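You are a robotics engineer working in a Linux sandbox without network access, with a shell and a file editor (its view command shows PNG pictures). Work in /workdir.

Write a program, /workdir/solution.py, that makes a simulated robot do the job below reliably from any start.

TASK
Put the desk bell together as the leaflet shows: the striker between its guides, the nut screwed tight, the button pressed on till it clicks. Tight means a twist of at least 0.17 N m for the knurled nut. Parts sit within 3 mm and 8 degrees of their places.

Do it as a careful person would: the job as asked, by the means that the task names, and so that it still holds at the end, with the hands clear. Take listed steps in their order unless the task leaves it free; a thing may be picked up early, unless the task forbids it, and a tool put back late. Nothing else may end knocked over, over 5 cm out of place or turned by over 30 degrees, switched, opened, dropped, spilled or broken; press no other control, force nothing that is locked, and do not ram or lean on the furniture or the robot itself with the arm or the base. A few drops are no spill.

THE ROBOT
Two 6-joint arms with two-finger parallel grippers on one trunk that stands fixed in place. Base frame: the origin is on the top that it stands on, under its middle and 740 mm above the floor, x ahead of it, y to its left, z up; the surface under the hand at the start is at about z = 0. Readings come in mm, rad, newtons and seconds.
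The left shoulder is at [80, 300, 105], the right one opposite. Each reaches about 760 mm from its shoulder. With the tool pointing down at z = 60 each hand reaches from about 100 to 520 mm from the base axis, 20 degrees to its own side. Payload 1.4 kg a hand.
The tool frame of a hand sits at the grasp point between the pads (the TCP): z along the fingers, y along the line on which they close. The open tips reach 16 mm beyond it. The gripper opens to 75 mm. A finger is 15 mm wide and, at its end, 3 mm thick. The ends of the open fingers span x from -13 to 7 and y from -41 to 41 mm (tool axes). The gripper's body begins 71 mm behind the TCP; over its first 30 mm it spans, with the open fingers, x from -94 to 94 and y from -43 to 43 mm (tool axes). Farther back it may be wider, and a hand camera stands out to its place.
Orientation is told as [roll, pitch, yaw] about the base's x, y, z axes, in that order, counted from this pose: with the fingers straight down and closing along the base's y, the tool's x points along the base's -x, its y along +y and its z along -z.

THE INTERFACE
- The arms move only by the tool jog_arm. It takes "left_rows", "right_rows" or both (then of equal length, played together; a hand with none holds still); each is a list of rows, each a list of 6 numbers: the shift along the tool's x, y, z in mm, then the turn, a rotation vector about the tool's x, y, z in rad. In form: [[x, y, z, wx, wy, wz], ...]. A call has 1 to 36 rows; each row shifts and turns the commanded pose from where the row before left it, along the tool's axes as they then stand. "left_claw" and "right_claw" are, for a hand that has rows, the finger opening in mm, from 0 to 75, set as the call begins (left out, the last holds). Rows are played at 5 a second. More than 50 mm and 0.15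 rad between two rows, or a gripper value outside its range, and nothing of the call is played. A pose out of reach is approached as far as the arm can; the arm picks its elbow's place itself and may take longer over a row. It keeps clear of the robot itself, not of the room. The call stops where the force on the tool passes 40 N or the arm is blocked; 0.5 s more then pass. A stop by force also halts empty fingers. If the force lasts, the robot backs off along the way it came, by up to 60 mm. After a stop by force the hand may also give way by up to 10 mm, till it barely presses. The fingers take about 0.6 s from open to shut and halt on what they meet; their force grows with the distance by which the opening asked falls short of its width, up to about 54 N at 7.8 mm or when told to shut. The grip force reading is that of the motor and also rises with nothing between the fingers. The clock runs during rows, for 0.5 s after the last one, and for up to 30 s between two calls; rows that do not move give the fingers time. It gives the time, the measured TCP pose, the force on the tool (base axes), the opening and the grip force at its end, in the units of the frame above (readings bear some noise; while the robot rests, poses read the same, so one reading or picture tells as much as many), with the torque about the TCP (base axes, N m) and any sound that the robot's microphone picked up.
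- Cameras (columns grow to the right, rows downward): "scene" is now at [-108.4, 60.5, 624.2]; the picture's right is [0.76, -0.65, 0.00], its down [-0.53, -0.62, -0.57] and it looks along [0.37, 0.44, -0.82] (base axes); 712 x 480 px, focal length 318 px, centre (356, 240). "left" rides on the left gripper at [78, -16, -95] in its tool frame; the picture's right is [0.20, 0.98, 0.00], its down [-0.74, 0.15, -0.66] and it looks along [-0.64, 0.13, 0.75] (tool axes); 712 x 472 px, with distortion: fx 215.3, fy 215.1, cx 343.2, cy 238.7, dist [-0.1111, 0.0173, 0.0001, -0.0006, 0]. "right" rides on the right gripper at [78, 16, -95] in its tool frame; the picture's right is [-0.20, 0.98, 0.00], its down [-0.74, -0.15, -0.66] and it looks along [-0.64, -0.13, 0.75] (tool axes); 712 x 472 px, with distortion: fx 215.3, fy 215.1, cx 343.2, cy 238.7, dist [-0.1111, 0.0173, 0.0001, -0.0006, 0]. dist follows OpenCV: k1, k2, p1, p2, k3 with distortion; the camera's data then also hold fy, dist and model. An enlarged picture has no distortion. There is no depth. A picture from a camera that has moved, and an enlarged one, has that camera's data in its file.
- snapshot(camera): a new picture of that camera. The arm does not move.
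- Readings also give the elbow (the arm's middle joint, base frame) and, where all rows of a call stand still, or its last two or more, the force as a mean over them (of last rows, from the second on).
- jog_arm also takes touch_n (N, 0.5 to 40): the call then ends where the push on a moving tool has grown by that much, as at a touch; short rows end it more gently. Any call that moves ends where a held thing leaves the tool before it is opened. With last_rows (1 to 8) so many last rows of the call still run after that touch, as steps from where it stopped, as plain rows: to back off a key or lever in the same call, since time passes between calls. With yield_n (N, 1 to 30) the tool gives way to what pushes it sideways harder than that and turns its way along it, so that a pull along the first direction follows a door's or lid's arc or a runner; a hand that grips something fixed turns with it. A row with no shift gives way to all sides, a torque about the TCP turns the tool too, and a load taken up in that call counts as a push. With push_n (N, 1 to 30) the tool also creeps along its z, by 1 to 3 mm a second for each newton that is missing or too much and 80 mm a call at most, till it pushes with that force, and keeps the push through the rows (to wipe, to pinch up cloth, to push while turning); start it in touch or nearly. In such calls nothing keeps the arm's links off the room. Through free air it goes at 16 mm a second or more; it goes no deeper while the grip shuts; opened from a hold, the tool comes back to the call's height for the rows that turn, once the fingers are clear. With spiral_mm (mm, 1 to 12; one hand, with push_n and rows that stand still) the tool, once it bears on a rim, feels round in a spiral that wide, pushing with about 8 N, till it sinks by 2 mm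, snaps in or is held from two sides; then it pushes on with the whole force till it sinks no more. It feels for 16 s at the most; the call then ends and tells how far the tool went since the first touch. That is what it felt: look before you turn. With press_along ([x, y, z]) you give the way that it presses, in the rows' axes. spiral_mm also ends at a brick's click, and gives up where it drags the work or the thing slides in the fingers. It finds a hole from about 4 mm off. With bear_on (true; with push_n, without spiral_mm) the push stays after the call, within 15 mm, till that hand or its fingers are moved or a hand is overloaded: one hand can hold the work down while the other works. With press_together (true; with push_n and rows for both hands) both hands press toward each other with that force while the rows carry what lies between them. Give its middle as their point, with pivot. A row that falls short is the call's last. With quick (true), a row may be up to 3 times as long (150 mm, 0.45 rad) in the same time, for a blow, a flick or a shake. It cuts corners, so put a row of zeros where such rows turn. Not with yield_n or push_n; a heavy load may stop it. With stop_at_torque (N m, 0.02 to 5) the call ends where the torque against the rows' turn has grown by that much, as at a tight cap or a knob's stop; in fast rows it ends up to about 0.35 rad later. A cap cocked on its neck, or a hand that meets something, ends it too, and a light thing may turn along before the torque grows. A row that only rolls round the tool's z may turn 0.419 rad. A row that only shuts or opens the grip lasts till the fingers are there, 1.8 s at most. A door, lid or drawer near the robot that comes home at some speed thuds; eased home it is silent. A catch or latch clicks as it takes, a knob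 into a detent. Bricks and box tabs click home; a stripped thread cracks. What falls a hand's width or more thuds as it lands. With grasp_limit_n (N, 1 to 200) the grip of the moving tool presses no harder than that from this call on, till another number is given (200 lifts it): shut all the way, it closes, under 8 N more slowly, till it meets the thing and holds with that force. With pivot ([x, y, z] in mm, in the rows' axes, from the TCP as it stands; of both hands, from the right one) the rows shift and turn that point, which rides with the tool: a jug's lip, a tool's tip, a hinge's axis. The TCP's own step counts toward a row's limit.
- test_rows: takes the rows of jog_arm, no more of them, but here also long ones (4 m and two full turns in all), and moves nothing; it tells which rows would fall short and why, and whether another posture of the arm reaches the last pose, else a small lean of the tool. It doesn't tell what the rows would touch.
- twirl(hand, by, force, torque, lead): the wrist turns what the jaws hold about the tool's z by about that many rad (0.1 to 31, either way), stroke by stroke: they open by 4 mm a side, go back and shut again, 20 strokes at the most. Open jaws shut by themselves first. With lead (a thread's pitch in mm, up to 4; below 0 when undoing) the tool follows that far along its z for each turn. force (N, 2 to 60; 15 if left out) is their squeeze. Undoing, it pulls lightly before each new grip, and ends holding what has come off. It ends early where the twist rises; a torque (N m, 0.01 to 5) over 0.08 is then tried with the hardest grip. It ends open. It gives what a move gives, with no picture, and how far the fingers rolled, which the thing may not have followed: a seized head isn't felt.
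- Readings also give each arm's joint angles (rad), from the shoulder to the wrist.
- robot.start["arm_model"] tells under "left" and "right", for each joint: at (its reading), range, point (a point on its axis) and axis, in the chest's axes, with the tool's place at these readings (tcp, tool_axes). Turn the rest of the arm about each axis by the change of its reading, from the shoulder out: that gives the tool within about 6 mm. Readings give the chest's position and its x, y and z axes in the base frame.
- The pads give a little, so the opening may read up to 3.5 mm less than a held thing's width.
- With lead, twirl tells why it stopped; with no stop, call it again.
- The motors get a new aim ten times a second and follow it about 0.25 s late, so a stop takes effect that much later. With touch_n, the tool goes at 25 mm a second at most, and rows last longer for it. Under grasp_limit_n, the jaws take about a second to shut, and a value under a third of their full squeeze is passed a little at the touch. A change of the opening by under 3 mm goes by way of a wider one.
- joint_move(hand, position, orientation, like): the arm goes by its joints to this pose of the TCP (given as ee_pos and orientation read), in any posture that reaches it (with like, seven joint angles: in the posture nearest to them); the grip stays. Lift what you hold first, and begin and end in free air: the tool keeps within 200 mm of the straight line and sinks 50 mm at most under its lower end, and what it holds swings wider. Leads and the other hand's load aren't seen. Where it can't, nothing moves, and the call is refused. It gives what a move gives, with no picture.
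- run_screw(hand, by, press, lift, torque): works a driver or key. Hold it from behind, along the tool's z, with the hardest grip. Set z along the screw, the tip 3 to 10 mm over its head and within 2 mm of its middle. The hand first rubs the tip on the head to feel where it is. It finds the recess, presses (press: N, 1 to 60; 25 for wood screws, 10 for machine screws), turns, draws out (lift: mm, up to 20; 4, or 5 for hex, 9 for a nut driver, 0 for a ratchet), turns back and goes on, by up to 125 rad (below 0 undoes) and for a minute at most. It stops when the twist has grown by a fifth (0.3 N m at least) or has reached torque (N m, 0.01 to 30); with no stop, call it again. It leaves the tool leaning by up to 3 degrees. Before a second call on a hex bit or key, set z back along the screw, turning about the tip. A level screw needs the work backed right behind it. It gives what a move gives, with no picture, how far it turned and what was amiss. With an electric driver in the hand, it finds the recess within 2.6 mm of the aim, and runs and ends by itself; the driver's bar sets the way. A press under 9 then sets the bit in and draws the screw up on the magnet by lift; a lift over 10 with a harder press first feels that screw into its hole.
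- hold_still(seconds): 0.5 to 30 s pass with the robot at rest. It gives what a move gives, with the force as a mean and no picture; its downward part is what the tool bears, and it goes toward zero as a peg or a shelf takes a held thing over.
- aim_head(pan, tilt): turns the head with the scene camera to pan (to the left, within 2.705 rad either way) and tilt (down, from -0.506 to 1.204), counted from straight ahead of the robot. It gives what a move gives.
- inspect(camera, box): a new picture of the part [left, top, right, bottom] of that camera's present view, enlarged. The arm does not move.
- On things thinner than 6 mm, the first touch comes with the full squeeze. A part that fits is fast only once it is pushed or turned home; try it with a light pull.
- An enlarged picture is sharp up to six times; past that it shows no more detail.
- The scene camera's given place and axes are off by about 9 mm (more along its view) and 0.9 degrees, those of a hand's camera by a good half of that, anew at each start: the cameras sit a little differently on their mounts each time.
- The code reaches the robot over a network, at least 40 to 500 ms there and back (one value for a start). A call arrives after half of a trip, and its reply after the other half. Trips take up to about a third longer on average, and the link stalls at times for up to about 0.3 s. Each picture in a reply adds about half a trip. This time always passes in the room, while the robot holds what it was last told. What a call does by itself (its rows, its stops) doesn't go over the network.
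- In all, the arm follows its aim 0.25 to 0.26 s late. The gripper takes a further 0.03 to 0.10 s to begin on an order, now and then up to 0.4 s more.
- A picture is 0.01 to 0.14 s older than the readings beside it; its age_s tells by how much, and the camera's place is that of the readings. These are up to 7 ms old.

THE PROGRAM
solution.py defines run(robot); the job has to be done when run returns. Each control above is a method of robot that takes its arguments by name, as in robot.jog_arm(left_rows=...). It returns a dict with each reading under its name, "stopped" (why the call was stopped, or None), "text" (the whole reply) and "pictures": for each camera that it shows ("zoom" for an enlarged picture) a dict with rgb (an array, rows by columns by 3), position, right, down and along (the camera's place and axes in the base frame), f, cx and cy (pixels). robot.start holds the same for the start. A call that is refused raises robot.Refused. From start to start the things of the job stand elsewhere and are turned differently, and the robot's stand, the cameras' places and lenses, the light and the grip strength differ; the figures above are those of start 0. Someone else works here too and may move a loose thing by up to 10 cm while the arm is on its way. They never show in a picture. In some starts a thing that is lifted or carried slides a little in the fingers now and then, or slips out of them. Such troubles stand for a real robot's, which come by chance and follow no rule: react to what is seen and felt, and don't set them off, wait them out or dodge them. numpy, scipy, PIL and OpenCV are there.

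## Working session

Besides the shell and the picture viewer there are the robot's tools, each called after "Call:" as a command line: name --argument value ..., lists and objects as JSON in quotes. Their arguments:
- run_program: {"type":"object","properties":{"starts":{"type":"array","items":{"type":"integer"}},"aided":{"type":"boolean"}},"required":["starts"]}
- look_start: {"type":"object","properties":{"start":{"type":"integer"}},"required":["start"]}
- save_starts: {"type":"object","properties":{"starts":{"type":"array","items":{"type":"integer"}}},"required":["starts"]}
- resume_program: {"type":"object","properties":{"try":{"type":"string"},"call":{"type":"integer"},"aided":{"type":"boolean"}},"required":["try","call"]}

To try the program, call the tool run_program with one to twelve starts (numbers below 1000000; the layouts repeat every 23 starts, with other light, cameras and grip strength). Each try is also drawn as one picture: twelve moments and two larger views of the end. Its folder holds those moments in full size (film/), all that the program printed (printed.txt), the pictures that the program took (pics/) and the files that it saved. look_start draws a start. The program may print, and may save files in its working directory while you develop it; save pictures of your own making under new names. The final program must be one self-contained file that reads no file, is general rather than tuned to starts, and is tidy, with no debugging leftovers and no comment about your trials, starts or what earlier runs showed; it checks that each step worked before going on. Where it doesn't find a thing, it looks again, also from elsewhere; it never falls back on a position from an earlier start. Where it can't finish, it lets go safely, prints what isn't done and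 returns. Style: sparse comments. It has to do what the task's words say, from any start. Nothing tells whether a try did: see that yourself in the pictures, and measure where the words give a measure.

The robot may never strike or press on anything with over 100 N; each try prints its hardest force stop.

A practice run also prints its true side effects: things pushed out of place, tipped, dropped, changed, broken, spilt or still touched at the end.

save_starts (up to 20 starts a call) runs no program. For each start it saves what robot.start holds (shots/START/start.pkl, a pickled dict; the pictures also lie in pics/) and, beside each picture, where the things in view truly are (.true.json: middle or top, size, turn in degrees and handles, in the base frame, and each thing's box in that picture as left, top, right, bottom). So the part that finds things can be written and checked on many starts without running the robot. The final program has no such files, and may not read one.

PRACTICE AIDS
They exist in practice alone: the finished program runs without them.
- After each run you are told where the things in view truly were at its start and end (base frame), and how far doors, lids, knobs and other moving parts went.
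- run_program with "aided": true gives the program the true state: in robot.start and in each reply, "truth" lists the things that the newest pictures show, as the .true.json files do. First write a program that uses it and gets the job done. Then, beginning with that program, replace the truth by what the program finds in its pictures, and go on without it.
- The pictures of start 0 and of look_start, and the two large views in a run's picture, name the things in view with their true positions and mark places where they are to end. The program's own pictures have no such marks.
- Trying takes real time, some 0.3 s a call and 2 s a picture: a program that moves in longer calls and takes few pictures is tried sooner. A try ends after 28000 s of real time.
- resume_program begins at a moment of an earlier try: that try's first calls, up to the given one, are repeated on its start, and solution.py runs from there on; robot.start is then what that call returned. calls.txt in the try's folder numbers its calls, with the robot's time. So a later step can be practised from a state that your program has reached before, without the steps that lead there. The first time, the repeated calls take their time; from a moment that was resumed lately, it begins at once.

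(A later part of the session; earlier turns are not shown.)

```bash
cd /workdir && ls && wc -l src/*.py && cat src/d_body.py
```

```text
an1.py
an2.py
an3.py
arm0.py
cal0.py
cal1.py
dev.py
exp.py
geo.py
geo2.py
geo3.py
geo4.py
kin.py
lib.py
mk.sh
mont.py
ov.py
pics
py
runs
shots
solution.py
src
start0
summ.py
tab.py
tmp
view.py
vis.py
  154 src/a_kin.py
  218 src/b_vis.py
   74 src/c_parts.py
  266 src/d_body.py
  157 src/e_plan.py
  181 src/f_eye.py
  114 src/g_scout.py
  407 src/h_job.py
    7 src/t1.py
   12 src/t10.py
   19 src/t11.py
   48 src/t2.py
   53 src/t3.py
   24 src/t4.py
   23 src/t5.py
   46 src/t6.py
   26 src/t7.py
   31 src/t8.py
   10 src/t9.py
   65 src/z_dev.py
 1935 total


class Body:
    """Where the hand and its camera truly are: a Kalman filter, fed with sightings of the thing at hand.

    State: each joint's offset, sag under weight, play and passing error; the camera's turn about the fingertips;
    the place of the thing."""

    SLOP = np.array([1.0, 1.2, 1.2, 2.0, 2.0, 2.0]) / 1000

    def __init__(self, chain, mount):
        self.chain, self.seat, self.thing, self.last, self.sightings = chain, mount, None, chain.q0, 0
        self.x = np.r_[np.zeros(6), np.array([0, 0.7, 2, 7, 8, 0]) / 1000, 0.42, 0.03, 0.1, 0.08, 0.08, 0.03, np.zeros(12)]
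        self.P = np.diag(np.r_[np.array([10, 20, 25, 35, 35, 35, 0, 1, 1, 3, 3, 0]) / 1000, 0.12, np.full(5, 0.05),
                               self.SLOP, np.full(3, 0.005), np.ones(3)] ** 2)

    @property
    def play(self):
        return self.x[12:18]

    @property
    def mount(self):
        R = rot(self.x[24:27])
        return pose(R, TIP - R @ TIP) @ self.seat

    def offset(self, q):
        return self.x[:6] + self.x[6:12] * self.chain.weight(q) + self.x[18:24]

    def links(self, q, aim):
        return q + self.offset(q) - self.play * np.clip(aim - q, -0.05, 0.05)

    def moved(self, q):
        keep = np.ones(30)
        keep[18:24] = np.exp(-abs(q - self.last) / 0.15 - abs(q - self.last).max() / 0.4)
        self.x, self.P, self.last = self.x * keep, self.P * np.outer(keep, keep), q
        self.P[18:24, 18:24] += np.diag((1 - keep[18:24] ** 2) * self.SLOP ** 2)

    def expect(self, thing, p, across, height):
        self.thing, self.x[27:] = thing, p
        self.P[27:], self.P[:, 27:] = 0, 0
        self.P[27:, 27:] = np.diag([across, across, height]) ** 2

    def touched(self, by):
        self.P[27:29, 27:29] += np.eye(2) * by ** 2

    def learn(self, q, aim, point, lift, depth, axis=None):
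        """Takes in a point (camera frame) seen lift mm above the thing's foot, and perhaps the upright's direction.
        Returns False, and changes nothing, where that is too unlike what is known."""
        x0, loads = self.x.copy(), np.r_[np.ones(6), self.chain.weight(q), -np.clip(aim - q, -0.05, 0.05), np.ones(6)]
        n = 3 if axis is None else 5
        for _ in range(3):
            T, axes, points = self.chain.frames(self.links(q, aim))
            C = T @ self.mount
            W, a = apply(C, point), C[:3, :3] @ (UP if axis is None else axis)
            axes = np.r_[axes, T[:3, :3].T]
            J = np.r_[np.cross(axes, W - np.r_[points, [apply(T, TIP)] * 3]).T, np.cross(axes, a).T[:2]]
            H = np.c_[np.tile(J[:, :6], 4) * loads, J[:, 6:], -np.eye(5, 3)][:n]
            sight = np.r_[W - C[:3, 3], 0, 0] * depth
            R = (np.diag([0.12, 0.12, 0.12, 0.005, 0.005]) ** 2 + np.outer(sight, sight))[:n, :n]
            r = np.r_[self.x[27:] + UP * lift - W, -a[:2]][:n] + H @ (self.x - x0)
            S = np.linalg.inv(H @ self.P @ H.T + R)
            K = self.P @ H.T @ S
            self.x = x0 + K @ r
        self.surprise = r @ S @ r
        if self.surprise > 30:
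            self.x = x0
            return False
        self.P = self.P - K @ H @ self.P
        self.P, self.sightings = (self.P + self.P.T) / 2, self.sightings + 1
        return True


class Arm:
    """Moves the left arm by true joint angles, leading each joint by its friction."""

    STIFF = np.array([65, 65, 70, 10, 10, 10]) * 1000

    def __init__(self, robot):
        self.robot, self.chain = robot, Chain(robot.start)
        self.lens = robot.start['pictures']['left']
        self.body = Body(self.chain, inv(read_pose(robot.start)) @ camera_pose(self.lens))
        self.q, self.clicked = self.chain.q0, False
        self.take(robot.start)
        self.aim, self.adrift = self.q.copy(), False
        self.extra, self.stick = np.zeros((2, 3, 6))

    def take(self, reply):
        self.reply, self.width = reply, reply['left_grip_width']
        self.q = np.array(reply['left_joint angles'])[[0, 1, 3, 4, 5, 6]]
        self.body.moved(self.q)
        return self.listen(reply)

    def listen(self, reply):
        self.clicked |= bool(re.search('snap|click', reply.get('heard') or ''))
        return reply

    @property
    def links(self):
        return self.body.links(self.q, self.aim)

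    @property
    def tool(self):
        return self.chain.fk(self.links)

    @property
    def camera(self):
        return self.tool @ self.body.mount

    def slack(self, links):
        if links is None:
            return -1.0
        q = links - self.body.x[:6]
        return min((q - self.chain.lo).min(), (self.chain.hi - q).min()) - 0.045

    def friction(self, q, way):
        load = abs(self.chain.weight(q))
        band = (np.array([9, 10, 8, 18.5, 19, 16]) + np.array([0, 2, 2, 9, 7, 0]) * load) / 1000
        return np.array([2, -3, -3, 0, 1, 1]) / 1000 + way * band + self.extra[way.astype(int), range(6)]

    def aims(self, path):
        """The motors' aims for a path of true angles; a joint that has nowhere to go is left slack."""
        held, way, out = self.links, np.zeros(6), []
        for links in path:
            d = links - held
            go = (abs(d) > 0.002) | (d * way > 0)
            way, held = np.sign(d) * go, np.where(go, links, held)
            out.append(held - self.body.offset(held) + (1 + self.body.play) * self.friction(held, way))
        return out, way

    def rows(self, aims):
        rows, last, T = [], self.aim, self.chain.fk(self.aim)
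        for aim in aims:
            D = inv(T) @ self.chain.fk(aim)
            n = int(max(np.linalg.norm(D[:3, 3]) / 46, np.linalg.norm(rotvec(D[:3, :3])) / 0.14)) + 1
            for q in np.linspace(last, aim, n + 1)[1:]:
                D, T = inv(T), self.chain.fk(q)
                D = D @ T
                rows.append((q, np.r_[D[:3, 3], rotvec(D[:3, :3])].tolist()))
            last = aim
        return rows

    def play(self, aims, **options):
        rows = self.rows(aims)
        for i in range(0, len(rows), 36):
            reply = self.take(self.robot.jog_arm(left_rows=[row for _, row in rows[i:i + 36]], **options))
            self.aim = rows[i:i + 36][-1][0]
            if reply['stopped'] or 'out of reach' in reply['text']:
                self.rest()
                return False
        return True

    def rest(self):
        """Commands the pose that the arm has, since a call that is cut short leaves the command unknown."""
        T, self.aim = self.chain.fk(self.q), self.q.copy()
        try:
            self.take(self.robot.joint_move(hand='left', position=T[:3, 3].tolist(), like=np.insert(self.q, 2, 0).tolist(),
                                            orientation=Rot.from_matrix(T[:3, :3] @ DOWN).as_euler('xyz').tolist()))
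            self.adrift = False
        except self.robot.Refused:
            self.adrift = True

    def barred(self, aims, lead_in=()):
        """The indices of those aims, 36 at most, that the robot would refuse as too near its own body."""
        poses = [self.chain.fk(q) for q in [self.aim, *lead_in, *aims]]
        if min(self.chain.polar(T[:3, 3])[0] for T in poses[1 + len(lead_in):]) > 240:
            return []
        rows = [np.r_[D[:3, 3], rotvec(D[:3, :3])].tolist() for D in (inv(A) @ B for A, B in zip(poses, poses[1:]))]
        try:
            short = self.listen(self.robot.test_rows(left_rows=rows)).get('left hand would fall short', '')
        except self.robot.Refused:
            return list(range(len(aims)))
        return [int(row) - 1 - len(lead_in) for row in re.findall(r'\d+', short.split('(')[0]) if int(row) > len(lead_in)]

    def follow(self, path, free=True, **options):
        aims, way = self.aims(path)
        before = self.q
        done = self.play(aims, **options)
        if done and free:
            miss = self.aim - self.q - self.friction(self.q, way)
            told = ((self.q - before) * way > 0.012) & (abs(miss) < 0.015)
            self.extra[way.astype(int), range(6)] += 0.25 * miss * told
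        return done

    def bearing(self, path, point, forces):
        """The aims for a path, from its first pose on, along which the tool presses down at a point."""
        aims = []
        for a, b, force in zip(path, path[1:], np.broadcast_to(forces, len(path) - 1)):
            lead = self.friction(b, np.sign(b - a) * (abs(b - a) > 0.0007))
            aims.append(b - self.body.offset(b) + lead - force * self.chain.jacobian(b, point)[2] / self.STIFF)
        return aims

    def relax(self):
        self.play([self.aim + (self.q - self.aim) * s for s in (0.4, 0.8, 1)])

    def steps(self, A, B, speed):
        far = max(np.linalg.norm(B[:3, 3] - A[:3, 3]), 330 * np.linalg.norm(rotvec(A[:3, :3].T @ B[:3, :3])))
        n = max(3, int(np.ceil(5 * far / speed)))
        return 0.5 - 0.5 * np.cos(PI * np.arange(1, n + 1) / n)

    def straight(self, T, speed=50, start=None):
        A = self.tool if start is None else start
        turn = rotvec(A[:3, :3].T @ T[:3, :3])
        return [self.chain.solve(pose(A[:3, :3] @ rot(turn * s), A[:3, 3] + (T[:3, 3] - A[:3, 3]) * s))
                for s in self.steps(A, T, speed)]

    def swing(self, a, b, speed=150):
        return [a + (b - a) * s for s in self.steps(self.chain.fk(a), self.chain.fk(b), speed)]

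    def line(self, T, speed=50, **options):
        return self.follow(self.straight(T, speed), **options)

    def grip(self, opening, rows=3, **options):
        self.play([self.aim] * rows, left_claw=float(np.clip(opening, 0, 75)), **options)
        return self.width

    def sink(self, point, depth):
        """Lowers a point of the tool by the shoulder alone, which keeps the other joints from jerking."""
        links = self.links
        turn = -depth / self.chain.jacobian(links, apply(self.tool, point))[2, 1]
        return self.follow([links + np.eye(6)[1] * turn * s for s in (0.3, 0.7, 1)], free=False)

    def aside(self, point, target):
        """How far a point of the tool would pass from the target if it sank to it."""
        X = apply(self.tool, point)
        way = self.chain.jacobian(self.links, (X + target) / 2)[:3, 1]
        return (target - X - way * (target - X)[2] / way[2])[:2]

    def nudge(self, step):
        """Tugs joints a little way against their friction, then leaves all of them slack."""
        before, way = self.q, np.sign(step).astype(int)
        tug = before + step + self.friction(before, way) + self.stick[way, range(6)]
        self.play([tug] * 3 * bool(way.any()) + [before + step + self.friction(before, 0 * way)])
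        short = np.clip(before + step - self.q, -0.005, 0.005)
        self.stick[way, range(6)] = np.clip(self.stick[way, range(6)] + 0.5 * short * abs(way), -0.015, 0.015)

    def centre(self, point, target, within, R=None):
        """Brings a point of the tool over the target with the wrist; given R, it turns the tool to that heading too."""
        for _ in range(12):
            miss = np.r_[self.aside(point, target), 0 if R is None else rotvec(R @ self.tool[:3, :3].T)[2]]
            if np.linalg.norm(miss[:2]) < within and abs(miss[2]) < 0.02:
                return True
            J = self.chain.jacobian(self.links, apply(self.tool, point))
            J[:2] -= np.outer(J[:2, 1] / J[2, 1], J[2])
            step, n = np.zeros(6), 2 + (abs(miss[2]) >= 0.02)
            step[3:3 + n] = np.clip(np.linalg.lstsq(J[[0, 1, 5][:n], 3:3 + n], miss[:n], rcond=None)[0], -0.06, 0.06)
            if self.slack(self.links + step) < -0.03:
                break
            self.nudge(step * (abs(step) > within / 400))
        return False

    def picture(self, points, camera='left', lens=None):
        """An enlarged picture that holds these points (camera frame)."""
        lens = lens or self.lens
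        size, pixels = np.array(lens['rgb'].shape[1::-1]), through(lens, points)
        lo, hi = np.clip(pixels.min(0), 0, size), np.clip(pixels.max(0), 0, size)
        half = size / 2 * np.clip(((hi - lo) / size).max(), 1 / 6, 1)
        mid = np.clip((lo + hi) / 2, half, size - half)
        box = [int(round(x)) for x in np.r_[mid - half, mid + half]]
        return View(self.listen(self.robot.inspect(camera=camera, box=box))['pictures']['zoom'])


def through(lens, points):
    """Pixels of points (camera frame) in a camera's whole picture."""
    x = points[:, :2] / np.maximum(points[:, 2:], 0.3 * np.linalg.norm(points, axis=1, keepdims=True))
    rr, (k1, k2) = np.minimum((x * x).sum(1, keepdims=True), 3), lens.get('dist', (0, 0))[:2]
    return [lens['cx'], lens['cy']] + lens['f'] * x * (1 + k1 * rr + k2 * rr * rr)
```

```bash
cd /workdir && cat src/h_job.py
```

```text
CIRCUIT = ((125, 0, 0.2), (95, 0.9, 0), (90, 1.7, 0), (100, 1.3, 0.4), (90, 0, -0.15), (95, -1.0, 0.35), (88, -1.6, 0))
GLANCES = [(95, yaw, lean) for lean in (0.1, -0.2, 0.4, -0.5) for yaw in (0, 1.3, -1.3)]


class Job(Scout):
    def attempt(self, step, *args):
        try:
            step(*args)
        except Again as why:
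            self.why = why
            self.note('AGAIN', None, None, why)
            self.back_off()
            return False
        return True

    def persist(self, step, *args):
        if not any(self.attempt(step, *args) for _ in range(8)):
            raise Failed(self.why)

    def back_off(self):
        arm = self.arm
        if self.held and arm.width < self.grip.width - 4:
            self.note('lost', None, None, self.held.name, arm.width, arm.tool[:3, 3])
            self.grip = None
        if arm.adrift:
            arm.rest()
        low = apply(arm.tool, [TIP, *self.load()])[:, 2].min()
        links = self.room.raised(arm.tool, min(85 - low, 45))
        if low < 80 and links is not None:
            arm.follow(arm.swing(arm.links, links, 60))

    def move(self, T, speed=50, free=True):
        if not self.arm.line(T, speed, free=free) and np.linalg.norm((self.arm.tool - T)[:3, 3]) > 5:
            raise Again('the arm was stopped')

    def confirm(self, part, doubt, view=None):
        """Sights a part; the step is begun anew where it has been moved."""
        was = self.places[part]
        if not (self.sight(part, doubt, view) or self.sight(part, doubt + 15)):
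            self.places.pop(part)
            raise Again(f'the {part.name} is not where it was')
        if np.linalg.norm((self.places[part] - was)[:2, 3]) > doubt + 8:
            raise Again(f'the {part.name} has moved')

    def visit(self, part, vantages):
        """Looks at a part from the first of these vantages that the arm can take."""
        self.locate(part)
        self.spread(min(75, 2 * part.radius + 16))
        poses = (self.vantage(self.places[part][:3, 3], *vantage) for vantage in vantages)
        T = next((T for T in poses if T is not None), None)
        if T is None:
            raise Again(f'the hand can not get over the {part.name}')
        self.travel(T)
        self.gauged = self.gauged or self.gauge_fingers()
        self.confirm(part, 35 if part in self.unsure else 10)

    def calibrate(self):
        """Learns the arm's errors from the foot, seen from several sides."""
        seen = sum(self.attempt(self.visit, FOOT, [vantage]) for vantage in CIRCUIT)
        for vantage in CIRCUIT:
            seen += seen < 5 and self.attempt(self.visit, FOOT, [vantage])
        self.note('body', None, None, seen, self.body.x[:27] * 1000)
        if seen < 3 or not self.gauged:
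            raise Failed('the hand could not be measured against the foot')

    def meeting(self, part):
        """The height on the bell at which a part first meets it."""
        return PLUNGER.seat + PLUNGER.height if part is BUTTON else POST_TOP

    def bell_stance(self, grip):
        part = grip.part
        rise = self.meeting(part) + 12 - part.entry - part.seat
        return grip.fits and self.room.stance(self.on_bell(part.seat), grip.level, rise, part is not STRIKER, 1.4, [FOOT, part])

    def table_stance(self, W, grip):
        on_bell = np.linalg.norm((W - self.places[FOOT])[:2, 3]) < 10
        return self.room.stance(W, grip, 28, grip.part is not STRIKER, skip=[grip.part, FOOT] if on_bell else [grip.part])

    def choose(self, options, then):
        """The best grip and tool pose on a standing part among those that also have the stance that `then` gives."""
        best = None
        for grip in options:
            if best and grip.cost > best[0]:
                break
            W = self.places[grip.part]
            put = self.room.stances(W, grip, 28, grip.part is not STRIKER) and then(grip)
            take = put and self.table_stance(W, grip)
            if take and (not best or grip.cost + take[0] + put[0] < best[0]):
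                best = grip.cost + take[0] + put[0], grip, take[1]
        return best and best[1:]

    def free_spots(self, part):
        """Clear places within the patch of table that things have stood on, those best for the arm first."""
        stood = {**{other: W[:3, 3] for other, W in self.places.items()}, **self.taken}
        patch = cv2.convexHull(np.float32([np.zeros(2), self.chain.base] + [p[:2] for p in stood.values()]))
        spots = np.array([np.r_[self.chain.base + r * np.array([np.cos(a), np.sin(a)]), 0]
                          for r in range(150, 430, 20) for a in np.arange(-1.5, 1.3, 0.08)])
        gaps = [self.room.to_leaflet(spots) - 40]
        gaps += [np.linalg.norm((spots - W[:3, 3])[:, :2], axis=1) - other.radius for other, W in self.places.items() if other is not part]
        if WASHER in stood and PLUNGER in stood:
            gaps.append(to_segment(spots, stood[WASHER], stood[PLUNGER]) - 40)
        found = [(abs(self.chain.polar(p)[0] - 270) + 3 * max(80 - gap, 0), p) for p, gap in zip(spots, np.min(gaps, 0))
                 if gap > 30 + part.radius and cv2.pointPolygonTest(patch, (p[0], p[1]), False) > 0]
        return [p for _, p in sorted(found, key=lambda c: c[0])]

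    def halts(self, part):
        """Poses on the table from which a part could be taken to the bell."""
        wanted = list(itertools.islice(filter(self.bell_stance, grips(part)), 4))
        for spot in self.free_spots(part)[:30:5]:
            options = []
            for yaw in np.arange(18) * PI / 9 if part is STRIKER else [0]:
                S = upright(spot, yaw)
                options += [(g.cost + stance[0], yaw) for g in wanted for stance in [self.table_stance(S, g)] if stance]
            for yaw in dict.fromkeys(yaw for _, yaw in sorted(options)):
                yield upright(spot, yaw)

    def ferry(self, part):
        """Moves a part that no grip can take straight to the bell."""
        options = [g for g in grips(part) if self.room.stances(self.places[part], g, 28, part is not STRIKER)]
        for S in self.halts(part) if options else ():
            plan = self.choose(options, lambda g: self.table_stance(S, g.level))
            if plan:
                self.pick(part, *plan)
                self.set_down(S)
                return True

    def set_down(self, S):
        part, stance = self.held, self.table_stance(S, self.grip)
        if not stance:
            raise Again(f'the {part.name} can not be set down there')
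        S = stance[1] @ self.hold
        self.travel(shifted(S, 25 * UP) @ inv(self.hold))
        self.check_hold()
        self.move(shifted(S, 4 * UP) @ inv(self.hold), 30)
        self.arm.sink(self.hold[:3, 3], apply(self.arm.tool, [TIP, *self.load()])[:, 2].min() + 1.5)
        W = self.arm.tool @ self.hold
        self.let_go()
        self.places[part] = upright(W[:3, 3] * [1, 1, 0], yaw_of(W))
        self.move(shifted(self.arm.tool, UP * (part.height + 12)))

    def reach_round(self, grip):
        """Lowers the open fingers round a standing part until they are lined up with it."""
        arm, part, point = self.arm, grip.part, apply(grip.pose, grip.point)
        for rise in (min(part.height - grip.point[2] + 10, 22), -0.3):
            self.move(shifted(self.places[part] @ inv(grip.pose), UP * rise))
            self.confirm(part, 3)
        for _ in range(3):
            miss = apply(self.places[part], grip.point) - apply(arm.tool, point)
            across = arm.tool[:3, 1] @ (miss * [1, 1, 0])
            self.note('miss', None, None, miss, across)
            if not -(0.8 if grip.thin else 1.5) < miss[2] < 3.5:
                arm.sink(point, -miss[2] + 0.5 * np.sign(-miss[2]))
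            elif abs(across) > 1.2 or np.linalg.norm(miss[:2]) > 2.5:
                arm.centre(point, apply(arm.tool, point) + miss * [1, 1, 0], 0.8)
            else:
                break
            self.confirm(part, 3)

    def pick(self, part, grip, T):
        arm = self.arm
        self.note('grip', None, None, part.name, grip.tilt, grip.width, grip.level is not grip, self.chain.rough(T))
        self.places[part] = T @ grip.pose
        self.spread(grip.opening)
        self.travel(shifted(T, 28 * UP))
        self.confirm(part, 6)
        self.reach_round(grip)
        self.note('before', None, None, (inv(grip.pose) @ inv(arm.tool) @ self.places[part])[:3, 3])
        arm.grip(0, 6, grasp_limit_n=part.squeeze)
        self.note('shut', None, None, arm.width, arm.reply['left_gripper_force'])
        if abs(arm.width + 1 - grip.width) > 3:
            arm.grip(grip.opening)
            raise Again(f'the fingers missed the {part.name}')
        self.taken.setdefault(part, self.places[part][:3, 3])
        grip.pose, grip.level = inv(arm.tool) @ self.places.pop(part), grip
        self.grip, self.looks, self.clear, self.body.thing = grip, 0, 0.0, None
        self.look_in_hand()
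        self.move(shifted(arm.tool, 26 * UP), 40)
        self.check_hold()

    def check_hold(self, view=None):
        if self.arm.width < self.grip.width - 4 or not self.look_in_hand(view):
            raise Again(f'the {self.held.name} is not held as it was')

    def let_go(self):
        self.arm.grip(self.grip.width + 10, 2)
        self.grip = None

    def look_at_work(self, doubt=2):
        """Gives the held part's pose in the bell's frame."""
        view = self.frame(FOOT, doubt)
        self.check_hold(view)
        self.confirm(FOOT, doubt, view)
        return inv(self.places[FOOT]) @ self.arm.tool @ self.hold

    def over(self, height, turn):
        return self.on_bell(height, turn) @ inv(self.hold)

    def thread(self, part, turn):
        """Lines the held part up with the post and lowers it until it has entered."""
        arm, meet = self.arm, self.meeting(part) - part.entry
        for _ in range(4):
            self.move(self.over(meet + 5, turn), 25)
            arm.nudge(np.zeros(6))
            for _ in range(5):
                self.look_at_work()
                point, target = apply(self.hold, UP * part.entry), apply(self.places[FOOT], UP * self.meeting(part))
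                miss = arm.aside(point, target)
                self.note('aside', None, None, miss, 'gap', (apply(arm.tool, point) - target)[2], 'lean', np.degrees((arm.tool @ self.hold)[:2, 2]))
                if np.linalg.norm(miss) < 0.55:
                    break
                arm.centre(point, target, 0.35, self.over(meet, turn)[:3, :3] if part is STRIKER else None)
                self.note('centred', None, None, arm.aside(point, target))
            else:
                continue
            arm.sink(point, (apply(arm.tool, point) - target)[2] + (9 if part is PLUNGER else 6))
            self.body.touched(0.3)
            P = self.look_at_work()
            self.note('entered', None, None, apply(P, UP * part.entry) - UP * self.meeting(part), arm.reply['left_wrist_force'])
            if apply(P, UP * part.entry)[2] < self.meeting(part) - (4.5 if part is PLUNGER else 2.2) or part is BUTTON:
                return
            if part is PLUNGER:
                eye = apply(inv(self.places[FOOT]), arm.camera[:3, 3])
                deeper = np.clip((eye[2] - POST_TOP + 0.3) / (eye[2] - P[2, 3]), 0.96, 1.04)
                self.grip.pose = self.body.mount @ at_depths(inv(self.body.mount) @ self.hold, np.zeros(3), [deeper])[0]
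        raise Again(f'the {part.name} did not go on')

    def put_on(self, part):
        arm = self.arm
        stance = self.bell_stance(self.grip)
        if not stance:
            raise Again('the bell is out of reach with this grip')
        turn = yaw_of(inv(self.places[FOOT]) @ stance[1] @ self.hold)
        self.travel(self.over(max(self.meeting(part) - part.entry, POST_TOP) + 11, turn))
        self.look_at_work(8)
        arm.clicked = False
        self.thread(part, turn)
        if part is BUTTON:
            self.press()
        elif part is not NUT:
            if part is STRIKER:
                self.move(self.over(part.seat + 10, turn), 30, False)
                P = self.look_at_work()
                self.note('yaw', None, None, np.degrees(yaw_of(P)), apply(P, [[0, 0, 0], HAMMER]))
            tips = apply(inv(self.hold), TIP)[2]
            self.move(self.over(max(part.seat - 0.5, POST_TOP + 2 - tips if part is PLUNGER else 0), turn), 30, False)
        self.body.touched(0.5)
        P = self.look_at_work()
        self.note('seated', None, None, P[:3, 3], part.seat, arm.reply['left_wrist_force'])
        if P[2, 3] > part.seat + 11 or np.linalg.norm(apply(P, UP * part.entry)[:2]) > 5:
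            raise Again(f'the {part.name} did not go down')
        self.let_go()
        self.built[part] = part.seat + 5 * (part is NUT)
        self.move(shifted(arm.tool, UP * max(10, self.meeting(part) + 8 - apply(arm.tool, TIP)[2])))

    def seat_of(self, part):
        """Height and turn of a part on the bell, or None."""
        view = self.frame(FOOT, 3)
        self.confirm(FOOT, 3, view)
        return self.look_on_bell(part, view, self.built[part] + np.array([-2, 0, 2, 4, 6]))

    def check_seat(self, part):
        """Makes sure that a part is home; one that isn't is entered as waiting again."""
        seen = FOOT in self.places and self.seat_of(part)
        for vantage in CIRCUIT:
            if seen and self.home(part, *seen):
                return
            if self.attempt(self.visit, FOOT, [vantage]):
                before, seen = seen, self.seat_of(part)
                if before and seen and not self.home(part, *seen):
                    break
        del self.built[part]
        if seen:
            self.places[part] = self.on_bell(*seen)
        raise Again(f'the {part.name} does not sit right')

    def home(self, part, height, turn):
        return abs(height - self.built[part]) < (5 if part is NUT else 2.5) and (part is not STRIKER or abs(turn) < 0.14)

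    def press(self):
        arm = self.arm
        point, start = apply(self.places[FOOT], UP * BUTTON.seat), arm.links
        for force in (6, 11, 16, 20):
            if arm.clicked:
                break
            arm.play(arm.bearing([start] * 3, point, [force - 2.5, force]))
            self.note('press', None, None, force, arm.reply['left_wrist_force'], (inv(self.places[FOOT]) @ arm.tool @ self.hold)[:3, 3], arm.clicked)
        arm.relax()
        if not arm.clicked:
            raise Again('the button did not click')

    def sweep(self):
        """The grip on the nut and the turns about the post that give the hand its longest stroke."""
        arm, axis, best = self.arm, apply(self.places[FOOT], UP * NUT.seat), (0, None)
        turns = self.chain.polar(axis)[1] + PI - yaw_of(self.places[FOOT]) + np.arange(15, -16, -1) * 0.2
        for grip in sorted((Grip(NUT, tilt) for tilt in TILTS), key=lambda grip: grip.cost):
            path = {turn: self.chain.rough(self.on_bell(NUT.seat + 1, turn) @ inv(grip.pose)) for turn in turns}
            free = [t for t, q in path.items() if arm.slack(q) > 0.03 and q[2] > 0.55 and self.room.gap(q, 38, [FOOT]) > 0]
            if len(free) - 3 * grip.cost > best[0]:
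                aims = arm.bearing([path[t] for t in free[:1] + free], axis, 24)
                free = np.delete(free, arm.barred(aims, self.room.lead_in(aims[0])))
                for run in (list(run) for ok, run in itertools.groupby(turns, lambda t: t in free) if ok):
                    if len(run) > 2 and len(run) - 3 * grip.cost > best[0]:
                        best = len(run) - 3 * grip.cost, (grip, run[0], run[-1])
        if not best[1]:
            raise Failed('the nut is out of reach')
        return best[1]

    def arc(self, T, angles):
        return [self.chain.solve(self.on_bell(0, a) @ inv(self.places[FOOT]) @ T) for a in angles]

    def stroke(self, grip, level, angle):
        """Grips the nut and turns it, bearing on it so that the foot stays put. True once the twist is high."""
        arm, grasp, axis = self.arm, grip.pose[:3, 3], apply(self.places[FOOT], UP * level)
        miss = axis - apply(arm.tool, grasp)
        if abs(miss[2]) > 1.5:
            arm.sink(grasp, -miss[2])
        arm.centre(grasp, np.r_[axis[:2], apply(arm.tool, grasp)[2]], 0.6)
        self.note('regrip', None, None, miss, axis - apply(arm.tool, grasp))
        if abs(arm.grip(0, 5, grasp_limit_n=200) + 1 - grip.width) > 3:
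            arm.grip(38)
            raise Again('the fingers missed the nut')
        path = self.arc(arm.tool, np.r_[0, 0, np.arange(0, -angle - 0.01, -0.1)])
        aims = arm.bearing(path, axis, np.r_[10, np.full(len(path) - 2, 18)])
        twists, rows, done, tight = [0], 2, True, False
        while aims and done and not tight:
            done, aims = arm.play(aims[:rows]), aims[rows:]
            twists.append(arm.reply['left_ft_torque'][2])
            tight = twists[-1] > 0.42 or min(twists[-3:]) > 0.32
            rows = 1 if twists[-1] > 0.19 else 3 if self.built[NUT] < NUT.seat + 1.5 else 9
        self.note('twists', None, None, twists, arm.reply['left_wrist_force'], arm.width)
        arm.relax()
        arm.grip(38, 2)
        self.body.touched(0.7)
        return tight

    def screw(self):
        arm, level = self.arm, NUT.seat + 1
        self.locate(FOOT)
        self.spread(38)
        grip, first, last = self.sweep()
        self.note('sweep', None, None, grip.tilt, first - last)
        self.travel(self.on_bell(level + 22, first) @ inv(grip.pose))
        self.confirm(FOOT, 8)
        self.move(self.on_bell(level + 1, first) @ inv(grip.pose), 30)
        for _ in range(int(50 / (first - last)) + 1):
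            seen = self.seat_of(NUT)
            self.built[NUT] = seen[0] if seen else self.built[NUT]
            if self.stroke(grip, level, first - last):
                break
            self.built[NUT] = max(NUT.seat - 0.5, self.built[NUT] - 0.2 * (first - last))
            self.confirm(FOOT, 4)
            turn = yaw_of(inv(self.places[FOOT]) @ arm.tool @ grip.pose)
            back = first - last + wrap(last - turn)
            ease = 0.5 - 0.5 * np.cos(np.linspace(0, PI, int(back / 0.09) + 4))
            arm.follow(self.arc(self.on_bell(level, turn) @ inv(grip.pose), back * ease[1:]))
            arm.nudge(np.zeros(6))
        else:
            raise Failed('the nut does not get tight')
        self.built[NUT] = NUT.seat - 0.5
        self.move(shifted(arm.tool, UP * 20))
        seen = self.seat_of(NUT)
        if not seen or seen[0] > NUT.seat + 2.5:
            raise Again('the nut is not down')
        self.tight = True

    def take(self, part):
        self.locate(part)
        if part in self.unsure:
            self.visit(part, GLANCES)
        self.spread(min(75, 2 * part.radius + 16))
        for self.room.margin in (4, 0):
            plan = self.choose(grips(part), self.bell_stance)
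            if plan:
                return self.pick(part, *plan)
            if self.ferry(part):
                raise Again(f'the {part.name} has to be gripped anew')
        raise Failed(f'the {part.name} is out of reach')

    def fit(self, part):
        if FOOT not in self.places or FOOT in self.unsure:
            self.visit(FOOT, GLANCES)
        if part not in self.built:
            if not self.held:
                self.take(part)
            self.put_on(part)
        self.check_seat(part)
        self.done.append(part)

    def work(self):
        if not self.gauged:
            self.persist(self.search_with_head)
            self.calibrate()
            self.attempt(self.search_with_hand, ORDER)
        for part in ORDER[len(self.done):]:
            self.mark('before' + part.name)
            self.persist(self.fit, part)
            if part is NUT:
                self.persist(self.screw)

    def leave(self):
        """Sets down what the hand still holds and takes the hand clear."""
        if self.held:
            any(self.attempt(self.set_down, upright(spot, yaw_of(self.arm.tool @ self.hold))) for spot in self.free_spots(self.held)[:40:8])
        if not self.held:
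            self.attempt(self.travel, self.station(self.chain.polar(self.arm.tool[:3, 3])[1], 230))
```

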